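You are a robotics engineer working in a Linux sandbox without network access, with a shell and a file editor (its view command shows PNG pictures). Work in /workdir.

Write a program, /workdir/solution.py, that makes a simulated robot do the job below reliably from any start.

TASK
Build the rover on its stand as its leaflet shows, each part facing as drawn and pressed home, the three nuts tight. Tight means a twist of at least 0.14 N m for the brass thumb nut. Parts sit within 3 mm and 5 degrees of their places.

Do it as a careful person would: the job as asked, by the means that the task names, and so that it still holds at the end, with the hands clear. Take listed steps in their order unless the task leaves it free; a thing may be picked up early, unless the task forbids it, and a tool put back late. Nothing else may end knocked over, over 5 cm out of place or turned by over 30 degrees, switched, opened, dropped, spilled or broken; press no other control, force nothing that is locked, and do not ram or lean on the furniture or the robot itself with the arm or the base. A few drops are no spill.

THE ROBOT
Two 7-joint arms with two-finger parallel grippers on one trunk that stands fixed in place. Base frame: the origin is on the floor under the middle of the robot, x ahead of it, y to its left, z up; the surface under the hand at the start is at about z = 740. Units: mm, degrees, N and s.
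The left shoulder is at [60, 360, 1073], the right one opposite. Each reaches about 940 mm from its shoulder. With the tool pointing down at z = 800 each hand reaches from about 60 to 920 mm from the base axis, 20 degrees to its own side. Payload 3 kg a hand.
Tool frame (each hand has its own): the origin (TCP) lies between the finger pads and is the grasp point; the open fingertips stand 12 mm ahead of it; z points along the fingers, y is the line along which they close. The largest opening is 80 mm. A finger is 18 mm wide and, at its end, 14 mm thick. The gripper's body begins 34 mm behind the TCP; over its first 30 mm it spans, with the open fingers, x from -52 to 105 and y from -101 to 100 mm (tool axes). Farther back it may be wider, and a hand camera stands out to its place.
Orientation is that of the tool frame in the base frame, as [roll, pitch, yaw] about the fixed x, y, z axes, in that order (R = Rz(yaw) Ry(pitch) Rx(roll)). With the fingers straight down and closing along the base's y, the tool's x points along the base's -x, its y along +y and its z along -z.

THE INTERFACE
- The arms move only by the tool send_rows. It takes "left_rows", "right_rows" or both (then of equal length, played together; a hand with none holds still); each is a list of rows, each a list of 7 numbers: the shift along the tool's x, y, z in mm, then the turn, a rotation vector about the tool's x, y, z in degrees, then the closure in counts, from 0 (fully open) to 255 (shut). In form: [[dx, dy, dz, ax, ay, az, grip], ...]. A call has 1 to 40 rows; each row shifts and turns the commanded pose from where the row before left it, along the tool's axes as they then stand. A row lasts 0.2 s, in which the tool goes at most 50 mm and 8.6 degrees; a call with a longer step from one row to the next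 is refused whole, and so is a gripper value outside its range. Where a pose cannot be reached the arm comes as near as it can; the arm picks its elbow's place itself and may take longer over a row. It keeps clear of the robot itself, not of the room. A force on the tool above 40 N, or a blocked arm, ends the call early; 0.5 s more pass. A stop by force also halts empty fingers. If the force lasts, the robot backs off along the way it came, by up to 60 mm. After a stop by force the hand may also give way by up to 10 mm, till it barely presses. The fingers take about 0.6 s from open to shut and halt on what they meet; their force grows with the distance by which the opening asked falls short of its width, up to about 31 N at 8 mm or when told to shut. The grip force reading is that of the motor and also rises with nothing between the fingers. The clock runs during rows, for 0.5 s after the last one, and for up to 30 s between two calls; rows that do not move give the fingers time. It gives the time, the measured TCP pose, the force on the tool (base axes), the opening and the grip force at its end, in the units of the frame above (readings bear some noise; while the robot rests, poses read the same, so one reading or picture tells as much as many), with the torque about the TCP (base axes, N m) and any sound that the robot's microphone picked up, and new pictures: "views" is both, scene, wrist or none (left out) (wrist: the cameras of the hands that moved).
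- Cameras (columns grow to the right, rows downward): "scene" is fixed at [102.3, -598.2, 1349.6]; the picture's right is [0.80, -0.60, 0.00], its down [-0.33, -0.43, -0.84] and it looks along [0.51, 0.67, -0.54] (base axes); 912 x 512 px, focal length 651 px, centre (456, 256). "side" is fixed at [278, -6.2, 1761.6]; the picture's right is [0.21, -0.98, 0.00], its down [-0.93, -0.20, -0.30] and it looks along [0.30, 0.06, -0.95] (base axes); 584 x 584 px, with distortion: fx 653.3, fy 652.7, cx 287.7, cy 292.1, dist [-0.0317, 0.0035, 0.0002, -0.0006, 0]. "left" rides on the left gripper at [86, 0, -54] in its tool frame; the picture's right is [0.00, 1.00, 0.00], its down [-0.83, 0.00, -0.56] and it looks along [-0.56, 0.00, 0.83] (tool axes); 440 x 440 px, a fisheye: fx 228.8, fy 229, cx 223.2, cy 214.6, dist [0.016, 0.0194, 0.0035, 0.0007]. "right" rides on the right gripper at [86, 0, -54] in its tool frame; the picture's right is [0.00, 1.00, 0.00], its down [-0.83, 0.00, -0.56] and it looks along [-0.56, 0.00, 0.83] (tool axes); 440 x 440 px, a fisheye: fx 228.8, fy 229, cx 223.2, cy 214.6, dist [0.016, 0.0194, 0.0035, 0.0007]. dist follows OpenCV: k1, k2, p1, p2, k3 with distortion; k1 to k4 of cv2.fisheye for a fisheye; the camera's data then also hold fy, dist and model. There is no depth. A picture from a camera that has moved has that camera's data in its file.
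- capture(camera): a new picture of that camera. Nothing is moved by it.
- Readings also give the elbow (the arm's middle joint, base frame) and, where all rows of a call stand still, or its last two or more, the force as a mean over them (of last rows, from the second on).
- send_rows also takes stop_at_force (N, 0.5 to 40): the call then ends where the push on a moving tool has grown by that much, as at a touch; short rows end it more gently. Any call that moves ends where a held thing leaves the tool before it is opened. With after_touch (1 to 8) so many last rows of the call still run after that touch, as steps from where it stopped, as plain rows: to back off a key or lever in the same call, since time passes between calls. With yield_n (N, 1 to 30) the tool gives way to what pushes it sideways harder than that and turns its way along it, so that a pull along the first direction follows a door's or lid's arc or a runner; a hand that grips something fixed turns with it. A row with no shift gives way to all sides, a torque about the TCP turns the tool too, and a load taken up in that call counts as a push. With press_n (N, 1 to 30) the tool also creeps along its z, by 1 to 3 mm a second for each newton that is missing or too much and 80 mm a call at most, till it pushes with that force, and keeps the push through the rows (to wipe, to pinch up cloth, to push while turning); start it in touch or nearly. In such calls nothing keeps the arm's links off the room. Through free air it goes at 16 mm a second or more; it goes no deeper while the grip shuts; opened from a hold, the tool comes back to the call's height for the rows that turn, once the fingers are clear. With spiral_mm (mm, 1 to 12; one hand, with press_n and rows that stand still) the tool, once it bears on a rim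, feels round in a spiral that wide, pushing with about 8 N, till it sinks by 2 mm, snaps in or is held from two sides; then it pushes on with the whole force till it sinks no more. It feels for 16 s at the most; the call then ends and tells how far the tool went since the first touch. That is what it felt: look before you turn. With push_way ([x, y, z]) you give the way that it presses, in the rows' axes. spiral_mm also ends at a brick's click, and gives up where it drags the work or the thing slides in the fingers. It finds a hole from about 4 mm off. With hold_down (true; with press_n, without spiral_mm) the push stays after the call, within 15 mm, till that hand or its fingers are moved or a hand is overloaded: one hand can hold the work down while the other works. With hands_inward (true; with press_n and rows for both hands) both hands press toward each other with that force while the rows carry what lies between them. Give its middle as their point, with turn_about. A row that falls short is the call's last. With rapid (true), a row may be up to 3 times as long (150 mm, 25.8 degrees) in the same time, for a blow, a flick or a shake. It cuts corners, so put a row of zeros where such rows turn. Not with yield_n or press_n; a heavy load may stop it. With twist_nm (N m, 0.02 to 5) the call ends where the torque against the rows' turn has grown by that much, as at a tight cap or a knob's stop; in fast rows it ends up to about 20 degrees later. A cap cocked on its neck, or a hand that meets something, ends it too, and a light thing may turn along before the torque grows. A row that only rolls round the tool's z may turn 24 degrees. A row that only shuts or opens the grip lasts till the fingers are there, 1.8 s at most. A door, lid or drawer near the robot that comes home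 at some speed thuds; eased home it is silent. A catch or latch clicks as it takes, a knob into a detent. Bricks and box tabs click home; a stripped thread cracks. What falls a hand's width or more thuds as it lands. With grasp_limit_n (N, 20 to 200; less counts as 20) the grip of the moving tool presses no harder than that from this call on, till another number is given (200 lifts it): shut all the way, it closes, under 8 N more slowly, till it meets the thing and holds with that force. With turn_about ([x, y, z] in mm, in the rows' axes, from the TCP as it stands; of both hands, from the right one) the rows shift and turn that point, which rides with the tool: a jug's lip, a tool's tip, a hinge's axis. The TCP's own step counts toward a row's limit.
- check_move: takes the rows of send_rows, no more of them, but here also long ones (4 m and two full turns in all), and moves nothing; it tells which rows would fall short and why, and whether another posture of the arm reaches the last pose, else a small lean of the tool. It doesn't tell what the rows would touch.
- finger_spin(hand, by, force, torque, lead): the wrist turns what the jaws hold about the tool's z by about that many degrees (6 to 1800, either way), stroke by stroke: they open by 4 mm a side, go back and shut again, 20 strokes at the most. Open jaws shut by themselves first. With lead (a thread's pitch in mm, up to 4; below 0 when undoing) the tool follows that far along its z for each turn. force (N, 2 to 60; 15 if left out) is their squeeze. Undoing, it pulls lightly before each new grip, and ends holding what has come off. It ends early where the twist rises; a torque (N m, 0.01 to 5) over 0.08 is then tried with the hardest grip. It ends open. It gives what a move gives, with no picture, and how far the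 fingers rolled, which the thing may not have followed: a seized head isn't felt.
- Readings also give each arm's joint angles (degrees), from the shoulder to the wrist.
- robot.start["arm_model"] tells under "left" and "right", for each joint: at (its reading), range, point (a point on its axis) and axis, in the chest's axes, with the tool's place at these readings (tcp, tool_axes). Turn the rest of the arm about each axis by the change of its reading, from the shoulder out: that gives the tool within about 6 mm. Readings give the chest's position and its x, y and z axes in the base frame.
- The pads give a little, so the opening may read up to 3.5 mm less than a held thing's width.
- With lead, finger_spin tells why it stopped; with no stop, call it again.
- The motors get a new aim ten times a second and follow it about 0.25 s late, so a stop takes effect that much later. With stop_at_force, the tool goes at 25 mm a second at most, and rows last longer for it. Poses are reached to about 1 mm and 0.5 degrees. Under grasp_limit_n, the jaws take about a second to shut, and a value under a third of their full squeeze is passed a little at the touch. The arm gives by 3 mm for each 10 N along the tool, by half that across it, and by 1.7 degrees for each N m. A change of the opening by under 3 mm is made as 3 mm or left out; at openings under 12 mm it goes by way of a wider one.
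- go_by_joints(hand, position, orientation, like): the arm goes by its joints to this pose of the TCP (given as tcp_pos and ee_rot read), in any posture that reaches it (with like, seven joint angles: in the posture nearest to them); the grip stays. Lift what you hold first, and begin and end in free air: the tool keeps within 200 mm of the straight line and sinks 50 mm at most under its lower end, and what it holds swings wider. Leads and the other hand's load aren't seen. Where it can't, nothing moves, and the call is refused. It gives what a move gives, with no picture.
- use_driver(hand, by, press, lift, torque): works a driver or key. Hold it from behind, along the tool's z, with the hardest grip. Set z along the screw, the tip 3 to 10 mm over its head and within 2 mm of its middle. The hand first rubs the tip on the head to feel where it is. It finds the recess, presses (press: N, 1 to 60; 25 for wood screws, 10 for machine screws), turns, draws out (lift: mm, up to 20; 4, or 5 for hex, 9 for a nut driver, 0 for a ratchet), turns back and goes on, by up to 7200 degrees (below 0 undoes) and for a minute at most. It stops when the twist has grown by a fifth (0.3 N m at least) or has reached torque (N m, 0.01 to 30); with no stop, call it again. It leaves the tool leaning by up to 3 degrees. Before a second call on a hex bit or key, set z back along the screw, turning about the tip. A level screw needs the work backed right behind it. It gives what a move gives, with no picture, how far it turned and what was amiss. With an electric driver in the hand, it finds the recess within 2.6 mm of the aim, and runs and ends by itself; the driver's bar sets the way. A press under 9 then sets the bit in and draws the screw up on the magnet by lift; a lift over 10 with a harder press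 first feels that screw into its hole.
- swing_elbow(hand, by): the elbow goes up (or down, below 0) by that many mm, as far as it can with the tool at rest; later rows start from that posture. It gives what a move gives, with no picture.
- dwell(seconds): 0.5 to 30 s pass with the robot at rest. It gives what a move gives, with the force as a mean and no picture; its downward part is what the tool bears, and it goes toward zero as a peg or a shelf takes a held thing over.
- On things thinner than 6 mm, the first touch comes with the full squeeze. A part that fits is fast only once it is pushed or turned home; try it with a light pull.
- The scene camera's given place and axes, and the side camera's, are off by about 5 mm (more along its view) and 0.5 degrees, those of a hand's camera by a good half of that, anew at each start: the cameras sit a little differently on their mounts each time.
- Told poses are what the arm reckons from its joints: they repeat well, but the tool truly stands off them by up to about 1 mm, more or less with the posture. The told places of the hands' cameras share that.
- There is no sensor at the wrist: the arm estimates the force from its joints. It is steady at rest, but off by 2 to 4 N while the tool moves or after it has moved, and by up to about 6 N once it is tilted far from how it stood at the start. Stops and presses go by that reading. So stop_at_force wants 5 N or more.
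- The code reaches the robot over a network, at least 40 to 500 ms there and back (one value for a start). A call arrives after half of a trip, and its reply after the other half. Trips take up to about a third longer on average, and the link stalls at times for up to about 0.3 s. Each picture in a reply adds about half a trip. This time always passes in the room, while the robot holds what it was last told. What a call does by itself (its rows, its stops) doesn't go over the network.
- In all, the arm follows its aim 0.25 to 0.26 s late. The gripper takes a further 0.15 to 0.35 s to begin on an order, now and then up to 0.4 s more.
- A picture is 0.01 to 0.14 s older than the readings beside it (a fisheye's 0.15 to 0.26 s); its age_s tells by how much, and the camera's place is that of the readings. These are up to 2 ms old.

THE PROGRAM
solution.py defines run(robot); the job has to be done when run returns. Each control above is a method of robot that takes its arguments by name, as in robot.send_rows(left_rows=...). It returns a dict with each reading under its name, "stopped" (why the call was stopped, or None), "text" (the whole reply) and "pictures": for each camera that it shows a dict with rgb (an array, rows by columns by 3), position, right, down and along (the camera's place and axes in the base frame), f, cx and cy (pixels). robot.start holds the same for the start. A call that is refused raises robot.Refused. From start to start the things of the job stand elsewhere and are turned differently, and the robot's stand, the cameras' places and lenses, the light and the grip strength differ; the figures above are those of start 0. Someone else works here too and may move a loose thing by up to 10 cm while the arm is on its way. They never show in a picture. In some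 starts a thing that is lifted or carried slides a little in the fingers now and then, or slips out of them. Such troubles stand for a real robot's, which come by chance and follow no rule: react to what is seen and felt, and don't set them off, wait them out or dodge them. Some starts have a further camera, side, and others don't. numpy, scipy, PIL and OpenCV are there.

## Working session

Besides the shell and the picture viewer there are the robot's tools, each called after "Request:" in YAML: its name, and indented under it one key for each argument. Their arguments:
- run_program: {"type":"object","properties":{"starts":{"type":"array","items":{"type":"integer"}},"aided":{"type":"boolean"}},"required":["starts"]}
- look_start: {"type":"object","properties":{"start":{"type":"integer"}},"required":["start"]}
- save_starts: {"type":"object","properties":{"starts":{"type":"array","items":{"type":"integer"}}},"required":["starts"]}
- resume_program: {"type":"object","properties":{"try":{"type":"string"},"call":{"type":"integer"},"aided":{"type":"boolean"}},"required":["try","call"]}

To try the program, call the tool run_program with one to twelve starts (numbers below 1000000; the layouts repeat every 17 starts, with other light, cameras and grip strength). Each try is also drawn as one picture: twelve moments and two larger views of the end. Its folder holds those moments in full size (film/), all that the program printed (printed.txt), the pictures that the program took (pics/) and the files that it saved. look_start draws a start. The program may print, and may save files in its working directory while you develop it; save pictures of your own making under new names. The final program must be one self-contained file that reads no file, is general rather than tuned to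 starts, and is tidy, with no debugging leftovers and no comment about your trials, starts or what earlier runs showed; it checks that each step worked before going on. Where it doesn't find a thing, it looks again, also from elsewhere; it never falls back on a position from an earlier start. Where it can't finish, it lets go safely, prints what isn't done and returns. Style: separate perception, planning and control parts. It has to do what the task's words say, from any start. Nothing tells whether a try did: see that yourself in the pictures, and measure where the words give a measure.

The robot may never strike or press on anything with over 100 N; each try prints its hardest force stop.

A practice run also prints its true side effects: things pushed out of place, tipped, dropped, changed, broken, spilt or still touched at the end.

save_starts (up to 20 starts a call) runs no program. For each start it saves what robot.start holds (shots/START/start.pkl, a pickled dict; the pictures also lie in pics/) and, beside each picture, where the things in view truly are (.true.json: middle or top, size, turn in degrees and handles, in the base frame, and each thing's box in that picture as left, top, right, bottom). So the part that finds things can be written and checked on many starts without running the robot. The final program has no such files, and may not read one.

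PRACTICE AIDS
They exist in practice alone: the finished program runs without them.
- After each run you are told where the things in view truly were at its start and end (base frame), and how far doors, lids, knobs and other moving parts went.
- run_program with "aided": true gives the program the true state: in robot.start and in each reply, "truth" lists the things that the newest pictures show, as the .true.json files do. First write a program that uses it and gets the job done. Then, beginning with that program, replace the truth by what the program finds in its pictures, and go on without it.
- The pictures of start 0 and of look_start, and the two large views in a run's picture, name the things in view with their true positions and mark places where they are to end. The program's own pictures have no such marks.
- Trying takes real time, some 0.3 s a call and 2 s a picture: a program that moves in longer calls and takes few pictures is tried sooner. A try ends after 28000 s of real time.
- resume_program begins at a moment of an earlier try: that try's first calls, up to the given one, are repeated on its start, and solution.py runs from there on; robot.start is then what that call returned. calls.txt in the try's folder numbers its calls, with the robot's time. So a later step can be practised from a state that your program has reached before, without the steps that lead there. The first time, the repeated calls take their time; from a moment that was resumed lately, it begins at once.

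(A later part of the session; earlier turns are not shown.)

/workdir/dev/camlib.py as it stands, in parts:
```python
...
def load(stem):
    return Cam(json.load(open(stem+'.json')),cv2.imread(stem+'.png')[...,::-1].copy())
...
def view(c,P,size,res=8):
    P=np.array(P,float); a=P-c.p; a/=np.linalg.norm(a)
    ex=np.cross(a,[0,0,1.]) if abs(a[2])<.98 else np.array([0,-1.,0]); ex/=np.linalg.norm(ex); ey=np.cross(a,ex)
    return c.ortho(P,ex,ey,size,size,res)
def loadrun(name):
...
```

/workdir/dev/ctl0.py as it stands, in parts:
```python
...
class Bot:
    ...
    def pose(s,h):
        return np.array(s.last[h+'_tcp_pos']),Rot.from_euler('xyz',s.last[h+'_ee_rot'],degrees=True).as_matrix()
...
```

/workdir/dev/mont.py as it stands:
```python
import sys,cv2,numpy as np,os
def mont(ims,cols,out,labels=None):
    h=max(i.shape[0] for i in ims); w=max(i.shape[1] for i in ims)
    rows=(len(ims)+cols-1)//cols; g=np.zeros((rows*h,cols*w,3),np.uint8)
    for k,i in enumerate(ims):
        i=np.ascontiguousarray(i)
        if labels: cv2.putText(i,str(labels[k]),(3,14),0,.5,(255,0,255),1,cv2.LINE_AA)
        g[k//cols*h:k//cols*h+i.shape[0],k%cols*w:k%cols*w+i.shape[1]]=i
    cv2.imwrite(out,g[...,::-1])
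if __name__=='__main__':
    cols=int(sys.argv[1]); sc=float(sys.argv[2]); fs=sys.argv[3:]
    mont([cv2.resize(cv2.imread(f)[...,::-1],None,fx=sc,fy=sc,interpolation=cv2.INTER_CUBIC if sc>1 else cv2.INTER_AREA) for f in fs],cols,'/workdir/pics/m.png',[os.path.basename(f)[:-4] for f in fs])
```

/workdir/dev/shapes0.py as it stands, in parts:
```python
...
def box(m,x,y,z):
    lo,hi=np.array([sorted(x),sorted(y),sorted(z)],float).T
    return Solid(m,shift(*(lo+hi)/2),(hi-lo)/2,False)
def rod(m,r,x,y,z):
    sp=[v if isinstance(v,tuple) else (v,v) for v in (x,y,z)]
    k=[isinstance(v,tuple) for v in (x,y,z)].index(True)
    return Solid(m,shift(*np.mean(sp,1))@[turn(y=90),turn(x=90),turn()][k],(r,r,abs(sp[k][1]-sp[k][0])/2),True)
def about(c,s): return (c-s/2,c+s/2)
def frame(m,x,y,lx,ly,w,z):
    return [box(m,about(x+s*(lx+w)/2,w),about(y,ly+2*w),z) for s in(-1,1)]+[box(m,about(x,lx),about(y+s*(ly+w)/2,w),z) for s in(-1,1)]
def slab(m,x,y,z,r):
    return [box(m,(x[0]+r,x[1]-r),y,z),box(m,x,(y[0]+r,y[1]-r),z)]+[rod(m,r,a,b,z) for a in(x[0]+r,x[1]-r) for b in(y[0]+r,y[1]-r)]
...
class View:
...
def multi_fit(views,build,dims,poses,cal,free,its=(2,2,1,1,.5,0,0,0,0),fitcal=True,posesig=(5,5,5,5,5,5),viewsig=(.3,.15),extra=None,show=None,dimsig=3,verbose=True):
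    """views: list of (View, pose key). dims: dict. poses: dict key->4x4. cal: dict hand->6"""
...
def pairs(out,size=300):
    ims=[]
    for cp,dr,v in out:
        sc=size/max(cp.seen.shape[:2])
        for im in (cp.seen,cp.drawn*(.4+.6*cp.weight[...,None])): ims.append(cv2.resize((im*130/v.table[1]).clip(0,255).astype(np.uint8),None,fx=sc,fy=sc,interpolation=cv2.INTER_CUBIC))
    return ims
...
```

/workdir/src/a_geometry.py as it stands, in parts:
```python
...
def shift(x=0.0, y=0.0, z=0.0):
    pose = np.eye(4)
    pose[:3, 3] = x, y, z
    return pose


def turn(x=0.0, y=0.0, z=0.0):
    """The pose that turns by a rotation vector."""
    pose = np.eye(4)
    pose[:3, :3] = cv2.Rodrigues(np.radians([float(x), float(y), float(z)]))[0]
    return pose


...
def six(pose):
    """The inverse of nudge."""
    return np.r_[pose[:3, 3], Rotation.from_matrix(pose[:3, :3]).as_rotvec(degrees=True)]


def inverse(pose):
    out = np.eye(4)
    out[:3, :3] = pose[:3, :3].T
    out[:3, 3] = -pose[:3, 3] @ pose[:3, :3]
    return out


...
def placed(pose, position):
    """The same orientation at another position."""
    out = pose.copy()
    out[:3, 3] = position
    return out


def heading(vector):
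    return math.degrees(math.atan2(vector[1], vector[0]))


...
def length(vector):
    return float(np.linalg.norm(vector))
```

```bash
cd /workdir; head -42 runs/005_start0/printed.txt | cut -c1-150; cd dev; python3 - <<'E'
from camlib import *; from mont import mont
C=loadrun('005_'); print(list(C))
ks=list(C)
ims=[(view(C[k],(560,120,945),240,1.9)*1.2).clip(0,255).astype(np.uint8) for k in ks[-5:]]
ims+=[cv2.resize(C[k].rgb[260:430,135:305],None,fx=2.68,fy=2.68,interpolation=cv2.INTER_CUBIC) for k in ks[-8:-5]]
mont(ims,4,'../pics/m.png')
E
```

```text
left t 1.4 to [ 450  420 1090] err [-0.6 -0.1  0.4] [-0.2  0.   0. ] None [-1.0, -1.2, 1.0] [-2.8, -28.1, -5.5, 143.9, -2.6, 64.1, -6.5]
right t 4.1 to [680  30 836] err [ 0.  -1.9  0.4] [-0.  -0.   0.1] None [-1.4, 0.4, 0.7] [27.6, 49.0, 5.9, 79.8, -5.7, 51.5, 35.0]
taken
[594.6  27.7 890.4]
dwell 5.3 [679.7, 28.9, 836.2] [-180.0, 0.0, -179.9] [-1.5, 0.0, 0.3] 80.1 0.1
dwell 6.3 [679.7, 28.9, 836.3] [-180.0, 0.0, -179.9] [-1.6, 0.0, 0.3] 80.1 0.0
[594.3  28.6 890.3]
zero 8.0 [679.7, 28.9, 836.3] [-180.0, 0.0, -179.9] [-1.7, 0.0, 0.1] 80.1 0.0
zero 8.7 [679.7, 28.9, 836.3] [-180.0, 0.0, -179.9] [-1.6, 0.0, 0.2] 80.1 0.1
zero 9.5 [679.7, 28.9, 836.3] [-180.0, 0.0, -179.9] [-1.7, -0.1, 0.2] 80.1 0.2
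zero 10.3 [679.7, 28.9, 836.3] [-180.0, 0.0, -179.9] [-1.6, 0.0, 0.2] 80.1 0.1
zero5 11.8 [679.7, 28.9, 836.3] [-180.0, 0.0, -179.9] [-1.7, 0.2, 0.2] 80.1 0.1
y0.2 12.6 [680.5, 29.7, 836.3] [-180.0, 0.0, -179.9] [-1.4, -1.2, 0.7] 80.1 0.2
y0.2 13.3 [679.8, 30.3, 836.1] [-180.0, 0.0, -180.0] [-1.8, -1.1, 0.2] 80.1 0.0
y0.2 14.1 [680.2, 30.0, 836.1] [-180.0, 0.0, -179.9] [-0.7, -1.2, 0.2] 80.1 0.1
y0.2 14.9 [680.2, 30.0, 836.1] [-180.0, 0.0, -179.9] [-0.8, -1.3, 0.3] 80.1 0.1
y-0.2 15.7 [680.2, 30.1, 836.2] [-180.0, 0.0, -179.9] [-0.8, -1.3, 0.1] 80.1 0.1
y-0.2 16.4 [680.2, 30.0, 836.2] [-180.0, 0.0, -179.9] [-0.8, -1.2, 0.3] 80.1 0.0
y-0.2 17.2 [680.2, 30.0, 836.2] [-180.0, 0.0, -179.9] [-0.9, -1.2, 0.1] 80.1 0.1
y-0.2 17.9 [680.2, 30.1, 836.2] [-180.0, 0.0, -179.9] [-0.8, -1.3, 0.2] 80.1 0.1
y0.5 18.7 [680.2, 30.0, 836.2] [-180.0, 0.0, -179.9] [-0.8, -1.3, 0.2] 80.1 0.1
y0.5 19.5 [680.2, 30.1, 836.2] [-180.0, 0.0, -179.9] [-0.8, -1.3, 0.1] 80.1 0.0
y-0.5 20.2 [680.2, 30.0, 836.2] [-180.0, 0.0, -179.9] [-0.7, -1.4, 0.2] 80.1 0.1
y-0.5 21.0 [680.2, 30.0, 836.2] [-180.0, 0.0, -179.9] [-0.8, -1.3, 0.2] 80.1 0.1
y2 21.8 [680.0, 31.3, 836.3] [-180.0, 0.0, -179.9] [-1.7, -1.2, 0.2] 80.1 0.1
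y-2 22.6 [679.9, 29.8, 836.2] [-180.0, 0.0, -179.9] [-0.6, 0.4, 0.1] 80.1 0.1
rz0.2 23.3 [679.9, 29.8, 836.3] [-180.0, 0.0, -179.9] [-0.6, 0.3, 0.2] 80.1 0.0
rz0.2 24.1 [679.9, 29.8, 836.3] [180.0, 0.0, 179.5] [-0.3, 1.0, 0.1] 80.1 0.0
rz0.2 24.9 [679.9, 29.8, 836.3] [180.0, 0.0, 179.6] [-0.3, 0.9, 0.1] 80.1 0.0
rz-0.2 25.6 [679.9, 29.8, 836.3] [180.0, 0.0, 179.6] [-0.3, 0.9, 0.2] 80.1 0.0
rz-0.2 26.4 [679.9, 29.8, 836.3] [180.0, 0.0, 179.6] [-0.3, 0.9, 0.1] 80.1 0.0
rz-0.2 27.1 [680.0, 29.8, 836.3] [-180.0, 0.0, -179.9] [-0.6, 1.4, -0.9] 80.1 0.1
x30 28.3 [649.4, 28.9, 836.2] [-180.0, 0.0, 180.0] [0.2, 0.4, -0.3] 80.1 0.0
x-30 29.5 [679.1, 29.2, 836.1] [-180.0, 0.0, -179.9] [0.1, -0.7, 0.0] 80.1 0.1
x30 30.6 [649.4, 29.1, 836.4] [-180.0, 0.0, -179.9] [-0.1, 0.9, -1.2] 80.1 0.1
x-30 31.8 [679.0, 29.3, 835.6] [-180.0, 0.0, -179.9] [-0.9, 1.8, -1.0] 80.1 0.0
right t 34.5 to [ 520 -200  900] err [0.6 1.  0.1] [-0.  -0.   0.1] None [-0.1, 1.4, -1.9] [14.3, 6.2, 4.9, 139.6, -1.0, 34.2, 19.9]
g0 36.2 [520.7, -199.0, 900.1] [-180.0, 0.0, -179.9] [-0.1, 1.4, -1.9] 80.1 0.2
g64 37.6 [519.9, -199.7, 900.0] [-180.0, 0.0, -179.9] [0.3, 1.1, -1.2] 59.9 0.1
g128 39.0 [519.9, -199.7, 900.0] [-180.0, 0.0, -179.9] [0.3, 1.1, -1.2] 40.0 0.1
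g160 40.4 [519.9, -199.7, 900.0] [-180.0, 0.0, -179.9] [0.3, 1.1, -1.2] 30.0 0.1
g190 41.6 [519.9, -199.7, 900.0] [-180.0, 0.0, -179.9] [0.2, 1.1, -1.1] 19.9 0.0
['000', '000r', '002', '003', '007', '044', '045', '048', '054', '062', '065', '069', '072', '076']
```

View /workdir/pics/m.png

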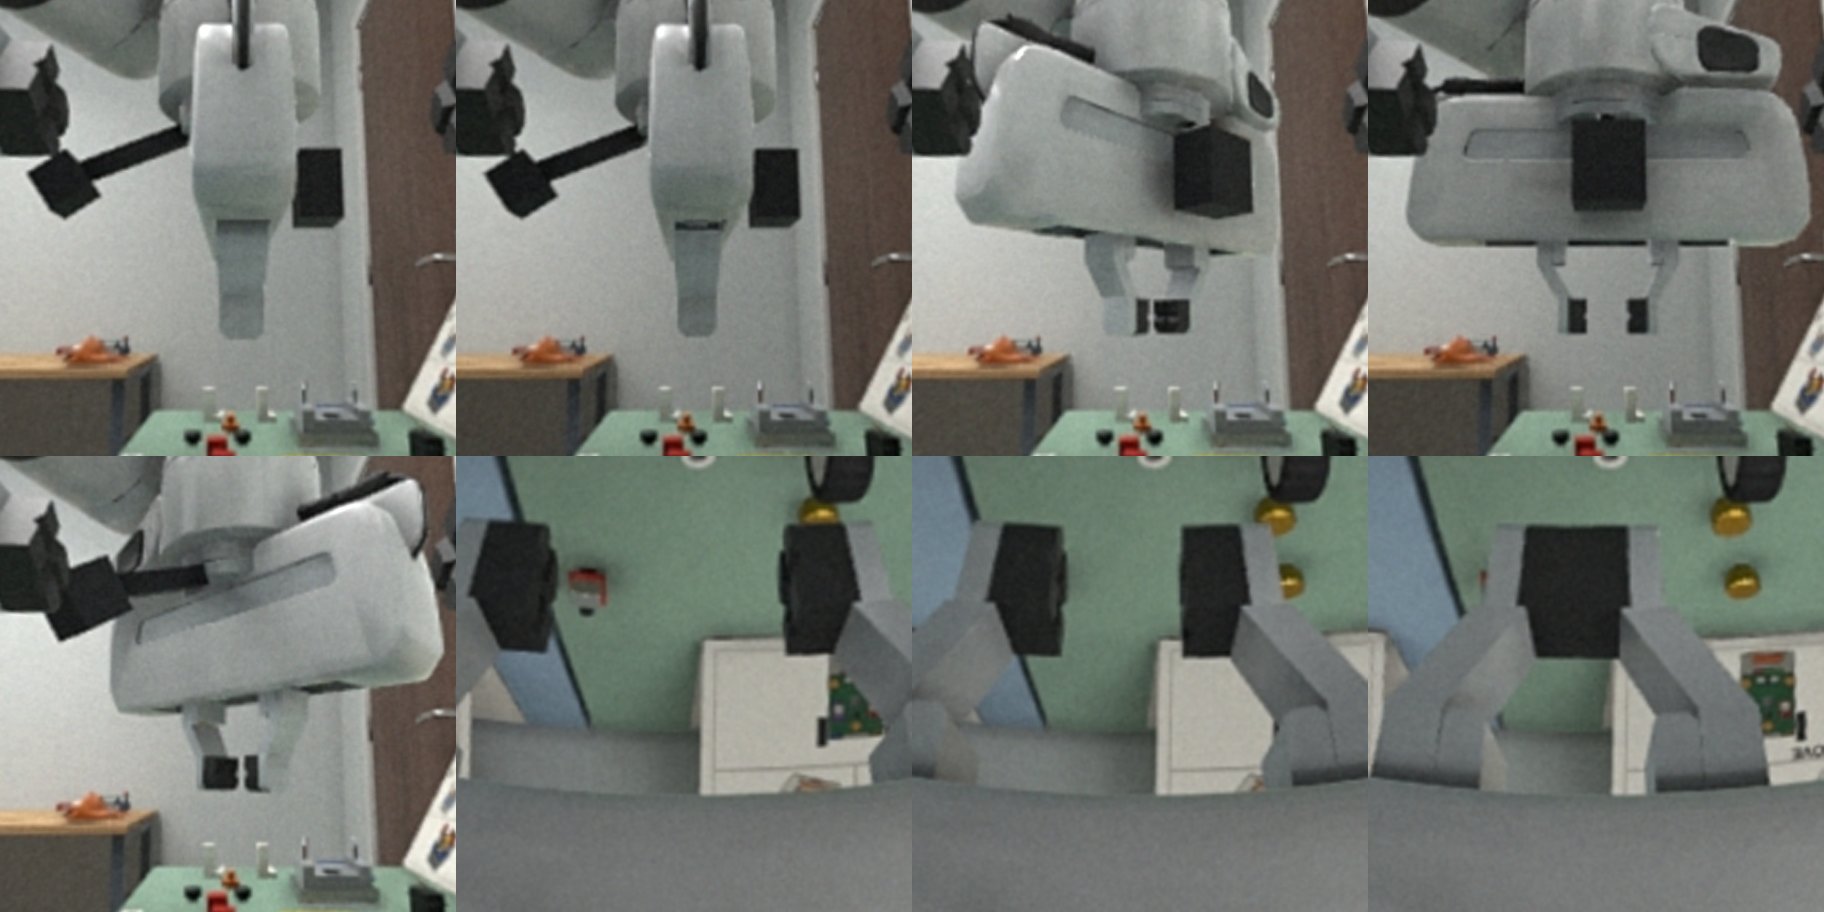

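```bash
cd /workdir
cd dev; cat > fit_parts.py <<'E'
from shapes0 import *
import pickle,time,sys
import fit_chassis as fc
C=camlib.loadrun('004_')
D,P,cal=pickle.load(open('chassis.pkl','rb'))
if not hasattr(sys,'x') and len(sys.argv)==1:
    V=[(View(C[k]),'c') for k in '003 006 008 013 016 018 020 023 025 028 084 086 089 099'.split()]
    D,P,cal,out=multi_fit(V,fc.build,D,P,cal,[k for k in D if k!='px0'],its=(.5,0,0,0,0,0,0,0),posesig=(5,5,5,.1,.1,2),viewsig=(.6,.2))
    pickle.dump((D,P,cal),open('chassis.pkl','wb'))
G=globals()
def battery(d):
    G.update(d); return [rod('green',r,0,(ym,y1),7),rod('red',r,0,(y0,ym),7),rod('steel',2.3,0,(y0-1.2,y0),7),rod('steel',5,0,(y1,y1+.2),7)]
def motor(d,m='blue',s=-1):
    G.update(d); return [box(m,(x1,32),about(0,w),(0,h)),box(m,(x2,x1),about(0,w2),about(11,h2)),box('steel',(x3,x2),about(0,w3),about(11,h3)),box('black',(x4,x3),about(0,w4),about(11,h4)),rod('tab',r1,sx,(s*9,s*l1),sz),rod('tab',r2,sx,(s*l1,s*l2),sz)]
def bumper(d):
    G.update(d); return [box('orange',about(0,bw),about(0,bl),(z0,z1)),box('orange',(x0,x1),about(0,ll),(z2,z3)),box('black',about(px,10),about(0,22),(0,z0))]+[rod('steel',r,(x1,-bw/2),s*y,(z0+z1)/2) for s in(-1,1)]
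def sleeve(d):
    G.update(d); return [rod('white',r,0,0,(0,h)),rod('hole',ri,0,0,(h,h+.1))]
def nut(d):
    G.update(d); return [rod('brass',r,0,0,(z0,h)),rod('brass',ri,0,0,(0,z0))]
def module(d,m):
    G.update(d); return [box(m,about(0,l),about(0,w),(z0,z1)),box('steel',about(cx,cl),about(0,cw),(z1,z2)),rod('black',r,ax,0,(z1,z3)),box('black',about(px,22),about(0,10),(0,z0))]
def sensor(d):
    G.update(d); return [box('teal',(x0,7),about(0,l),(z0,z1)),box('black',about(px,pw),about(0,pl),(0,ph))]+[rod('steel',r,(x1,x0),s*y,ze) for s in(-1,1)]+[rod('hole',r-1.3,(x1-.1,x1),s*y,ze) for s in(-1,1)]
def deck(d):
    G.update(d); S=slab('board',(-56,x1),(-y1,y1),(0,t),5)+frame('red',mx,my,ml,mw,fw,(t,fh))+frame('purple',mx,-my,ml,mw,fw,(t,fh))+frame('teal',tx,0,mw,ml,fw,(t,fh))
    return S+[box('black',about(hx,hl),about(0,hw),(t,hh)),box('black',about(cx,cw),about(0,cw),(t,t+1.5))]+[rod('plate',r,x,y,(t,t+.05)) for x,y in((ax,ay),(ax,-ay),(bx,0))]
def wheel(d):
    G.update(d); return [rod('black',r,0,about(0,w),0),rod('white',r1,0,about(0,w+.4),0),rod('orange',r2,0,(-w/2-hh,0),0),rod('hole',r3,0,(0,w/2+.3),0)]
J=dict(
battery=(battery,dict(r=7,y0=-24,ym=-12,y1=25),{'a':(475,159,-27,'102 104 094 099 092'),'b':(539,302,16,'109')},['y1']),
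motor=(motor,dict(x1=-8,w=19,h=22,x2=-16,w2=19,h2=20,x3=-29,w3=16,h3=19,x4=-32,w4=19,h4=22,r1=3.8,sx=21,l1=17,sz=11,r2=2.7,l2=28),{'a':(493,-108,48,'033 035 038 040')},[]),
bumper=(bumper,dict(bw=14,bl=56,z0=7,z1=17,x0=-15,x1=-12,ll=76,z2=5,z3=19,px=0,r=2,y=18),{'a':(696,158,-120,'131 138 133 135 023 003')},[]),
sleeve=(sleeve,dict(r=7,h=28,ri=3.3),{'a':(525,17,0,'075 078 008 011 016 025'),'b':(620,-192,0,'061 056 050')},[]),
nut=(nut,dict(r=11,z0=4,h=16,ri=6),{'a':(491,-251,0,'071 073 035'),'b':(685,-128,0,'058 003 050')},[]),
radio=(lambda d:module(d,'purple'),dict(l=34,w=22,z0=7,z1=9,cx=-4,cl=18,cw=18,z2=18,r=2,ax=11,z3=40,px=0),{'a':(574,-77,205,'043 045 048 035 016 033')},[]),
driver=(lambda d:module(d,'red'),dict(l=34,w=22,z0=7,z1=9,cx=-4,cl=18,cw=19,z2=19,r=4.3,ax=11,z3=21,px=0),{'a':(757,-258,-6,'063 066 068 058')},[]),
sensor=(sensor,dict(x0=5,l=44,z0=8,z1=29,px=0,pw=10,pl=22,ph=8,r=8,x1=-7,y=13,ze=19),{'a':(518,91,-46,'092 094 097 099 075 078')},[]),
deck=(deck,dict(x1=56,y1=50,t=2.5,mx=15,my=33,ml=23,mw=11,fw=2.5,fh=8,tx=-42,hx=0,hl=20,hw=20,hh=21,cx=22,cw=11,r=3.3,ax=-40,ay=41.3,bx=43),{'a':(739,272,-1,'126 128 123 111 133 138')},[]),
wheel=(wheel,dict(r=28,w=18,r1=21.5,r2=7,hh=1,r3=3),{'a':(606,-135,0,'050 053 056 040 035')},[]))
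if __name__=='__main__':
    ims=[]; R={}
    for n in (sys.argv[1:] or J):
        b,d,inst,fixed=J[n]; print('==',n)
        V=[(View(C[k]),key) for key,v in inst.items() for k in v[3].split()]
        Ps={key:shift(v[0],v[1],771 if n=='wheel' else 740)@turn(z=v[2]) for key,v in inst.items()}
        kw=dict(fitcal=False,viewsig=(.5,.15))
        d,Ps,_,out=multi_fit(V,b,d,Ps,cal,[],its=(3,3,2,2,1,1),posesig=(5,5,.01,.01,.01,10),verbose=False,**kw)
        d,Ps,_,out=multi_fit(V,b,d,Ps,cal,[k for k in d if k not in fixed],its=(1,1,.5,.5,0,0,0,0,0,0),posesig=(5,5,1,.01,.01,10),**kw)
        R[n]=d; ims+=pairs(out[:2],200)
    mont(ims,8,'../pics/m.png')
E
python3 fit_parts.py
```

```text
rms 0.1143 last step 0.29 px1=81.14? py=52.61 fx=46.96 fy=38.98 flx=65.59 fly=19.84 fw=3.54 fh=5.46 sx=-68.72 slx=11.07 sly=23.37 sw=2.58 sh=6.83 c1=-38.91 c2=-6.11 cw=21.1 cl=53.85 ch=2.4 ey=27.96 et=3.45 ew=14.0 eh=13.04 ky=17.95 kl=6.77 kx=8.94 kt=3.46 kh=9.18 my=12.18 ax=-22.25 ay=41.94 bx=61.79 sr=2.9 st=36.59 tz=2.82 tfx=-82.8 tfy=32.63 tfl=24.69 tt=4.64 tsy=55.19 ts1=-54.4 ts2=17.02 tsl=20.62 trx=86.19? trl=41.01 bx0=-100.55 bx1=102.96? by=57.33 bz=-26.97
  pose c [ 6.7944e+02  3.0070e+01  7.6988e+02 -2.0000e-02 -7.0000e-02  5.5000e-01]
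  cal {'left': [-0.82, -0.26, -2.18, -0.1, 0.07, -0.34], 'right': [3.72, -2.18, -2.58, 0.01, 0.45, -0.43]} view sd [0.72 0.87 0.58 0.12 0.13 0.16]
== battery
rms 0.0767 last step 0.02 r=6.8 y0=-24.01 ym=-11.14
  pose a [473.69 159.91 742.55  -0.     0.   -26.27]
  pose b [539.07 303.11 741.67  -0.    -0.    16.55]
== motor
rms 0.1028 last step 0.3 x1=-11.31 w=18.94 h=20.64 x2=-14.91 w2=18.13 h2=16.63 x3=-26.14 w3=12.67 h3=14.88? x4=-32.7 w4=15.91 h4=15.77 r1=3.89 sx=20.01 l1=16.42 sz=10.85 r2=2.4 l2=28.19
  pose a [ 493.69 -108.83  739.91   -0.     -0.     48.44]
== bumper
rms 0.2164 last step 1.23 bw=-0.29 bl=54.2 z0=2.19? z1=7.04 x0=-13.2 x1=-13.76 ll=75.38? z2=4.04? z3=4.32? px=-1.86 r=-0.02 y=20.98
  pose a [ 704.03  159.01  740.49   -0.     -0.   -117.56]
== sleeve
rms 0.0694 last step 0.21 r=7.36 h=25.8? ri=3.34
  pose a [524.04  15.85 741.89  -0.    -0.    11.08]
  pose b [ 6.1930e+02 -1.9427e+02  7.4141e+02 -0.0000e+00 -0.0000e+00  6.4000e-01]
== nut
rms 0.0919 last step 0.44 r=10.5 z0=8.34? h=17.21? ri=5.42?
  pose a [ 490.46 -251.12  740.28   -0.     -0.     -2.08]
  pose b [ 685.01 -128.64  739.6    -0.      0.      6.16]
== radio
rms 0.0855 last step 0.52 l=33.75 w=21.86 z0=8.91? z1=12.43? cx=-3.32 cl=16.82 cw=17.84 z2=19.96? r=2.08 ax=12.24 z3=40.71? px=5.9
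  pose a [ 5.7506e+02 -7.7960e+01  7.4037e+02  1.0000e-02  1.0000e-02 -1.5481e+02]
== driver
rms 0.1105 last step 0.71 l=33.49 w=21.69 z0=11.07 z1=14.57 cx=-4.94 cl=15.76 cw=17.74 z2=24.02 r=4.31 ax=10.25 z3=23.89 px=-0.98?
  pose a [ 7.5777e+02 -2.5975e+02  7.3959e+02  0.0000e+00 -1.0000e-02 -5.2000e+00]
== sensor
rms 0.1095 last step 0.24 x0=4.25 l=44.46 z0=9.06? z1=29.54? px=1.18 pw=9.56 pl=21.97? ph=4.9? r=7.12 x1=-5.98 y=13.16 ze=19.59?
  pose a [ 5.1700e+02  9.1510e+01  7.4054e+02 -0.0000e+00 -1.0000e-02 -4.5130e+01]
== deck
rms 0.1007 last step 0.31 x1=54.76 y1=50.83 t=2.17 mx=14.31 my=33.42 ml=22.27 mw=10.12 fw=3.34 fh=8.5 tx=-42.5 hx=-1.79 hl=19.8 hw=19.77 hh=20.34 cx=22.4 cw=11.72 r=2.59 ax=-43.46 ay=42.43 bx=44.5?
  pose a [ 7.3666e+02  2.7268e+02  7.4141e+02  1.0000e-02 -2.0000e-02 -7.6000e-01]
== wheel
rms 0.0829 last step 2.94 r=28.12 w=17.56 r1=21.54 r2=7.09 hh=0.41 r3=3.59?
  pose a [ 6.0689e+02 -1.3613e+02  7.7086e+02  2.0000e-02  0.0000e+00  5.5000e-01]
```

View /workdir/pics/m.png

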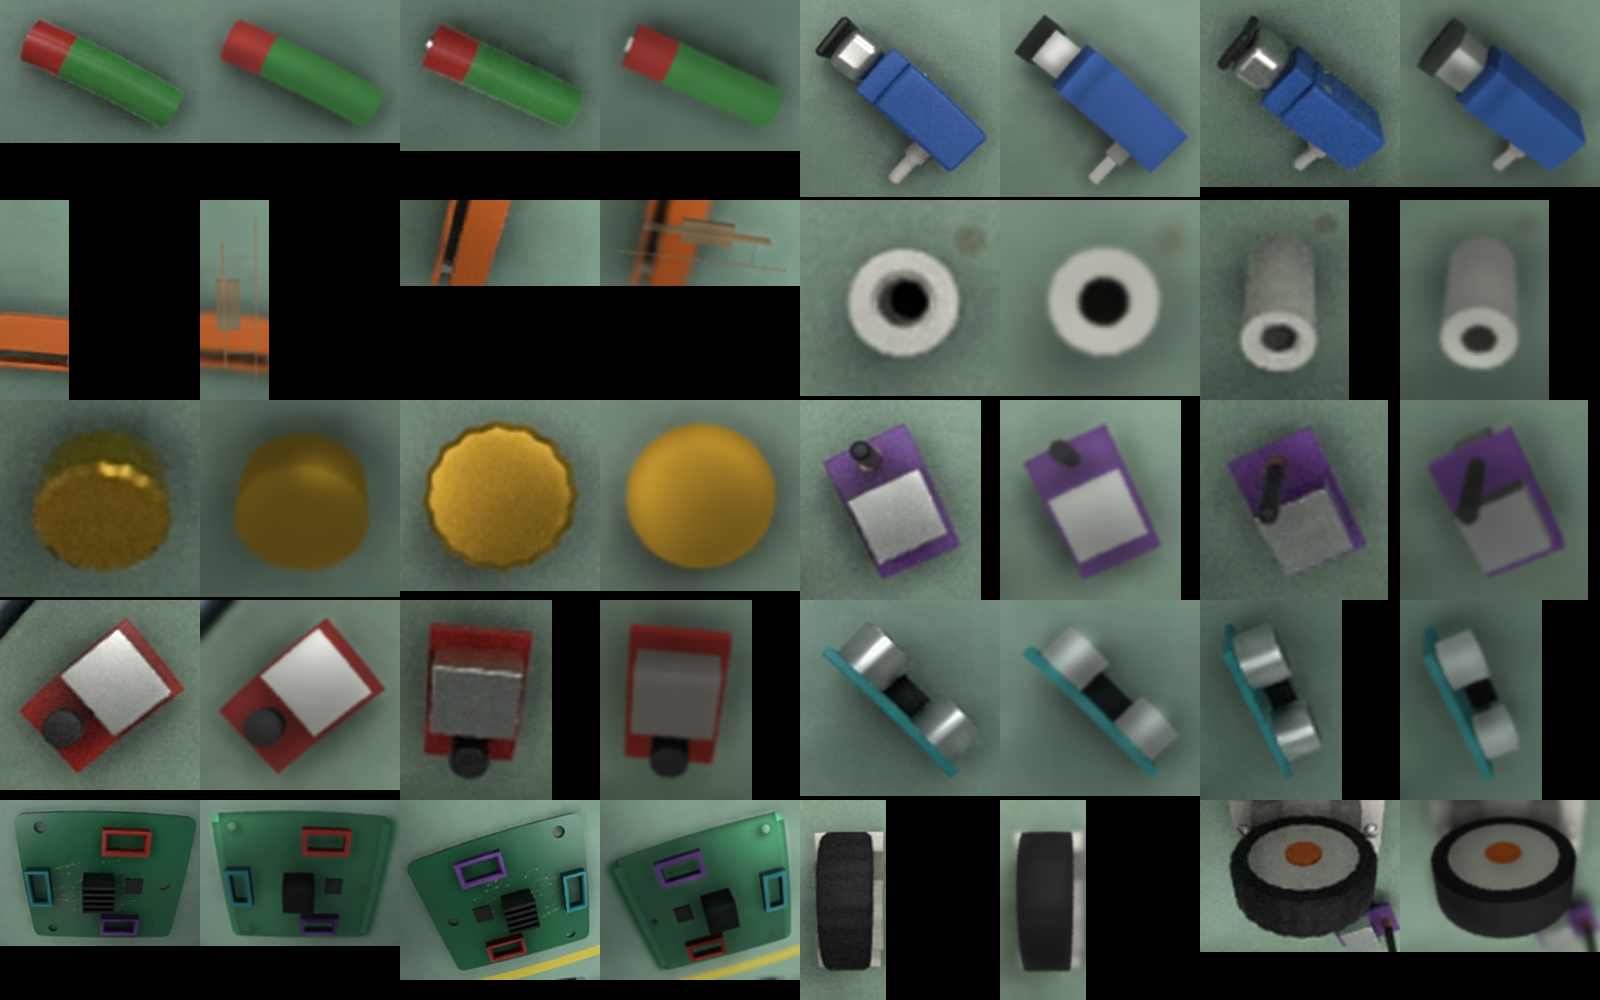

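```bash
cd /workdir; grep -m1 stopped runs/004_start0/printed.txt | cut -c60-500; cat > dev/ctl1.py <<'E'
exec(open('/workdir/src/a_geometry.py').read())
CAM=np.array([86,0,-54.])
def tool(p,yaw=180.,tilt=0.): return shift(*p)@turn(z=yaw)@turn(x=180)@turn(y=-tilt)
def campose(c,yaw,tilt=0): return tool(c,yaw,tilt)@shift(*-CAM)
def counts(w): return float(np.clip(255*(1-w/80),0,255))
class Arm:
    def __init__(s,robot,h):
        s.r=robot; s.h=h; s.take(robot.start); s.aim=s.pose.copy(); s.grip=0 if s.width>75 else 255
    def take(s,r):
        h=s.h; s.reply=r; s.pose=shift(*r[h+'_tcp_pos']); s.pose[:3,:3]=Rotation.from_euler('xyz',r[h+'_ee_rot'],degrees=True).as_matrix()
        s.width=r[h+'_gripper_width']; s.force=np.array(r[h+'_ft_force']); s.q=r[h+'_joint angles']; return r
    def rows(s,targets,step=40):
        out=[]; A=s.aim
        for T in targets:
            d=six(inverse(A)@T); n=max(1,int(np.ceil(max(length(d[:3])/step,length(d[3:])/8))))
            for i in range(n):
                out.append([*(d[:3]@turn(*d[3:]*i/n)[:3,:3]/n),*(d[3:]/n),s.grip])
            A=T
        return [[float(v) for v in r] for r in out]
    def send(s,rows,**kw):
        return s.take(s.r.send_rows(**{s.h+'_rows':rows},**kw))
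    def go(s,*targets,step=40,rest=0,**kw):
        rows=s.rows(targets,step)+[[0]*6+[s.grip]]*rest
        while rows:
            r=s.send(rows[:40],**(kw if len(rows)<=40 else {})); rows=rows[40:]
            if r['stopped']: break
        s.aim=targets[-1] if targets else s.aim
        if r['stopped'] or length(s.pose[:3,3]-s.aim[:3,3])>4:
            print(s.h,'STOP',r['stopped'],s.pose[:3,3].round(1),s.aim[:3,3].round(1)); s.aim=s.pose.copy()
        return r
    def yaw(s): return heading(s.aim[:3,0])%360
    def travel(s,T,z=880,**kw):
        A=placed(s.aim,[*s.aim[:2,3],max(z,s.aim[2,3])]); B=placed(T,[*T[:2,3],max(z,T[2,3])])
        y0=heading(np.cross(A[:3,1],A[:3,2]))%360; y1=heading(T[:3,0])%360
        way=[A]
        if abs(y1-y0)>170: way.append(tool((A[:3,3]+B[:3,3])/2,(y0+y1)/2))
        return s.go(*way,B,T,**kw)
    def jaws(s,w,**kw):
        s.grip=counts(w); return s.send([[0]*6+[s.grip]],**kw)
    def shot(s): return s.r.capture(camera=s.h)['pictures'][s.h]
E
cat > solution.py <<'E'
exec(open('/workdir/dev/ctl1.py').read())
def run(robot):
    L,R=Arm(robot,'left'),Arm(robot,'right')
    L.go(tool([450,420,1090]))
    def shot(a,c,yaw,tilt=0):
        a.travel(campose(c,yaw,tilt),z=900,rest=5,views='wrist')
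    def side(a,P,yaw,d=95,z=790,tilt=45):
        c=np.array(P)+d*np.array([math.cos(math.radians(yaw)),math.sin(math.radians(yaw))]); shot(a,[*c,z],yaw,tilt)
    for c,yaw,t in [((610,30,885),180,0),((670,30,885),180,0),((540,30,840),180,35),((670,-30,885),270,0),((680,-90,850),270,30),((670,70,885),105,0),((600,-40,870),220,15)]: shot(R,c,yaw,t)
    for P,yaw in [((493,-108),180),((493,-108),130),((493,-108),270),((574,-77),150),((525,17),180),((757,-258),180),((757,-258),270),((491,-251),180),((620,-192),240)]: side(R,P,yaw)
    for c,yaw in [((493,-108,850),140),((574,-77,850),140),((525,-150,850),240),((740,-258,835),180),((606,-225,830),290)]: shot(R,c,yaw,20 if c[0]==606 else 0) if c[0] in(740,606) else shot(R,(c[0],c[1],872),yaw)
    R.travel(tool([450,-400,1050]))
    for c,yaw,t in [((610,30,885),180,0),((660,30,885),180,0),((540,30,840),180,35),((670,90,885),90,0),((680,150,850),90,30),((670,-10,885),255,0)]: shot(L,c,yaw,t)
    for P,yaw in [((518,91),180),((518,91),135),((518,91),225),((475,159),150),((613,308),100),((739,272),90)]: side(L,P,yaw,d=125 if P[0]==739 else 95)
    for c,yaw,t in [((690,165,872),120,0),((610,110,835),210,35),((680,260,820),100,30),((640,230,835),130,30),((735,275,862),120,0),((735,275,862),200,0),((680,272,872),180,0),((613,315,872),100,0),((613,255,872),250,0)]: shot(L,c,yaw,t)
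E
```

```text
0.3  0.3 -0.8] stopped in row 5 (left hand): the force on the tool passed its limit at 40 N (the readings are from after the stop); the commanded pose is now the measured one [-2.3, -0.8, 1.7] [4.4, 25.4, 7.7, 130.6, -7.1, 24.6, 17.0]
```

Request:
run_program:
  starts: [0]

```text
start 0: the program ran to its end; ended at 187 s after 44 calls; force stops 0; side effects: none; picture: runs/006_start0/film.png
truly, at the start (base frame, mm): controller deck middle [739.0, 272.0, 750.0], turned -91.0 degrees; spacer sleeve middle [620.0, -192.0, 754.0], turned -126.0 degrees; spacer sleeve middle [525.0, 17.0, 754.0], turned -173.0 degrees; spacer sleeve middle [548.0, 172.0, 754.0], turned 18.0 degrees; yellow gear motor middle [613.0, 308.0, 751.0], turned 98.0 degrees; rover wheel middle [606.0, 195.0, 771.0], turned 0.0 degrees; battery middle [539.0, 302.0, 747.0], turned -74.0 degrees; blue gear motor middle [493.0, -108.0, 751.0], turned -42.0 degrees; rover wheel middle [606.0, -135.0, 771.0], turned -180.0 degrees; battery middle [475.0, 159.0, 747.0], turned -117.0 degrees; brass thumb nut middle [751.0, -111.0, 748.0], turned -59.0 degrees; brass thumb nut middle [491.0, -251.0, 748.0], turned 114.0 degrees; brass thumb nut middle [685.0, -128.0, 748.0], turned -168.0 degrees; driver module middle [757.0, -258.0, 750.0], turned -96.0 degrees; radio module middle [574.0, -77.0, 760.0], turned 115.0 degrees; range sensor middle [518.0, 91.0, 754.0], turned -136.0 degrees
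truly, at the end (base frame, mm): controller deck middle [739.0, 272.0, 750.0], turned -91.0 degrees; spacer sleeve middle [620.0, -192.0, 754.0], turned -126.0 degrees; spacer sleeve middle [525.0, 17.0, 754.0], turned -173.0 degrees; spacer sleeve middle [548.0, 172.0, 754.0], turned 18.0 degrees; yellow gear motor middle [613.0, 308.0, 751.0], turned 98.0 degrees; rover wheel middle [606.0, 195.0, 771.0], turned 0.0 degrees; battery middle [539.0, 302.0, 747.0], turned -74.0 degrees; blue gear motor middle [493.0, -108.0, 751.0], turned -42.0 degrees; rover wheel middle [606.0, -135.0, 771.0], turned -180.0 degrees; battery middle [475.0, 159.0, 747.0], turned -117.0 degrees; brass thumb nut middle [751.0, -111.0, 748.0], turned -59.0 degrees; brass thumb nut middle [491.0, -251.0, 748.0], turned 114.0 degrees; brass thumb nut middle [685.0, -128.0, 748.0], turned -168.0 degrees; driver module middle [757.0, -258.0, 750.0], turned -96.0 degrees; radio module middle [574.0, -77.0, 760.0], turned 115.0 degrees; range sensor middle [518.0, 91.0, 754.0], turned -136.0 degrees
left STOP None [521.5  90.4 833.1] [520.8  88.2 812.6]
left STOP None [490.3 139.9 900. ] [478.5 157.  812.6]
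left STOP None [490.6 140.4 900.4] [613.7 304.1 812.6]
left STOP None [492.9 142.2 901.5] [739.  298.  812.6]
```

```bash
cd /workdir/dev; python3 - <<'E'
from camlib import *; from mont import mont
C=loadrun('006_'); ks=[k for k in C if k>'001']
print([(k,C[k].p.round().astype(int).tolist()) for k in ks])
ims=[];L=[]
for i,P,sz in [(7,(493,-108,751),80),(8,(493,-108,751),80),(9,(493,-108,751),80),(10,(574,-77,758),56),(11,(525,17,754),44),(12,(757,-258,750),50),(13,(757,-258,750),50),(14,(491,-251,748),36),(27,(518,91,754),56),(28,(518,91,754),56),(34,(690,165,750),90),(35,(690,165,750),90),(4,(657,30,790),120),(2,(650,30,780),110),(26,(657,30,790),120)]:
    ims.append((view(C[ks[i]],P,sz,340/sz)*1.3).clip(0,255).astype(np.uint8)); L.append(ks[i])
mont(ims,5,'../pics/m.png',L)
E
```

```text
[('002', [610, 29, 885]), ('003', [671, 30, 884]), ('005', [540, 29, 840]), ('006', [671, -31, 885]), ('008', [681, -91, 850]), ('009', [671, 69, 885]), ('011', [601, -42, 870]), ('013', [400, -109, 790]), ('014', [433, -37, 789]), ('016', [495, -205, 790]), ('018', [493, -31, 789]), ('020', [431, 16, 789]), ('021', [663, -260, 790]), ('023', [758, -355, 790]), ('025', [396, -253, 790]), ('027', [573, -276, 789]), ('028', [494, -110, 872]), ('030', [574, -78, 872]), ('031', [525, -151, 872]), ('033', [740, -260, 835]), ('034', [606, -226, 830]), ('037', [610, 30, 885]), ('039', [660, 30, 886]), ('040', [540, 30, 840]), ('042', [670, 90, 885]), ('043', [680, 150, 850]), ('045', [670, -10, 886]), ('047', [423, 91, 790]), ('048', [423, 91, 811]), ('049', [452, 24, 790]), ('051', [393, 156, 877]), ('052', [393, 157, 878]), ('053', [396, 159, 879]), ('054', [690, 165, 872]), ('056', [609, 110, 835]), ('057', [680, 261, 820]), ('059', [640, 230, 835]), ('060', [735, 275, 862]), ('061',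 [734, 276, 863]), ('063', [680, 272, 873]), ('064', [613, 315, 873]), ('065', [613, 255, 873])]
```

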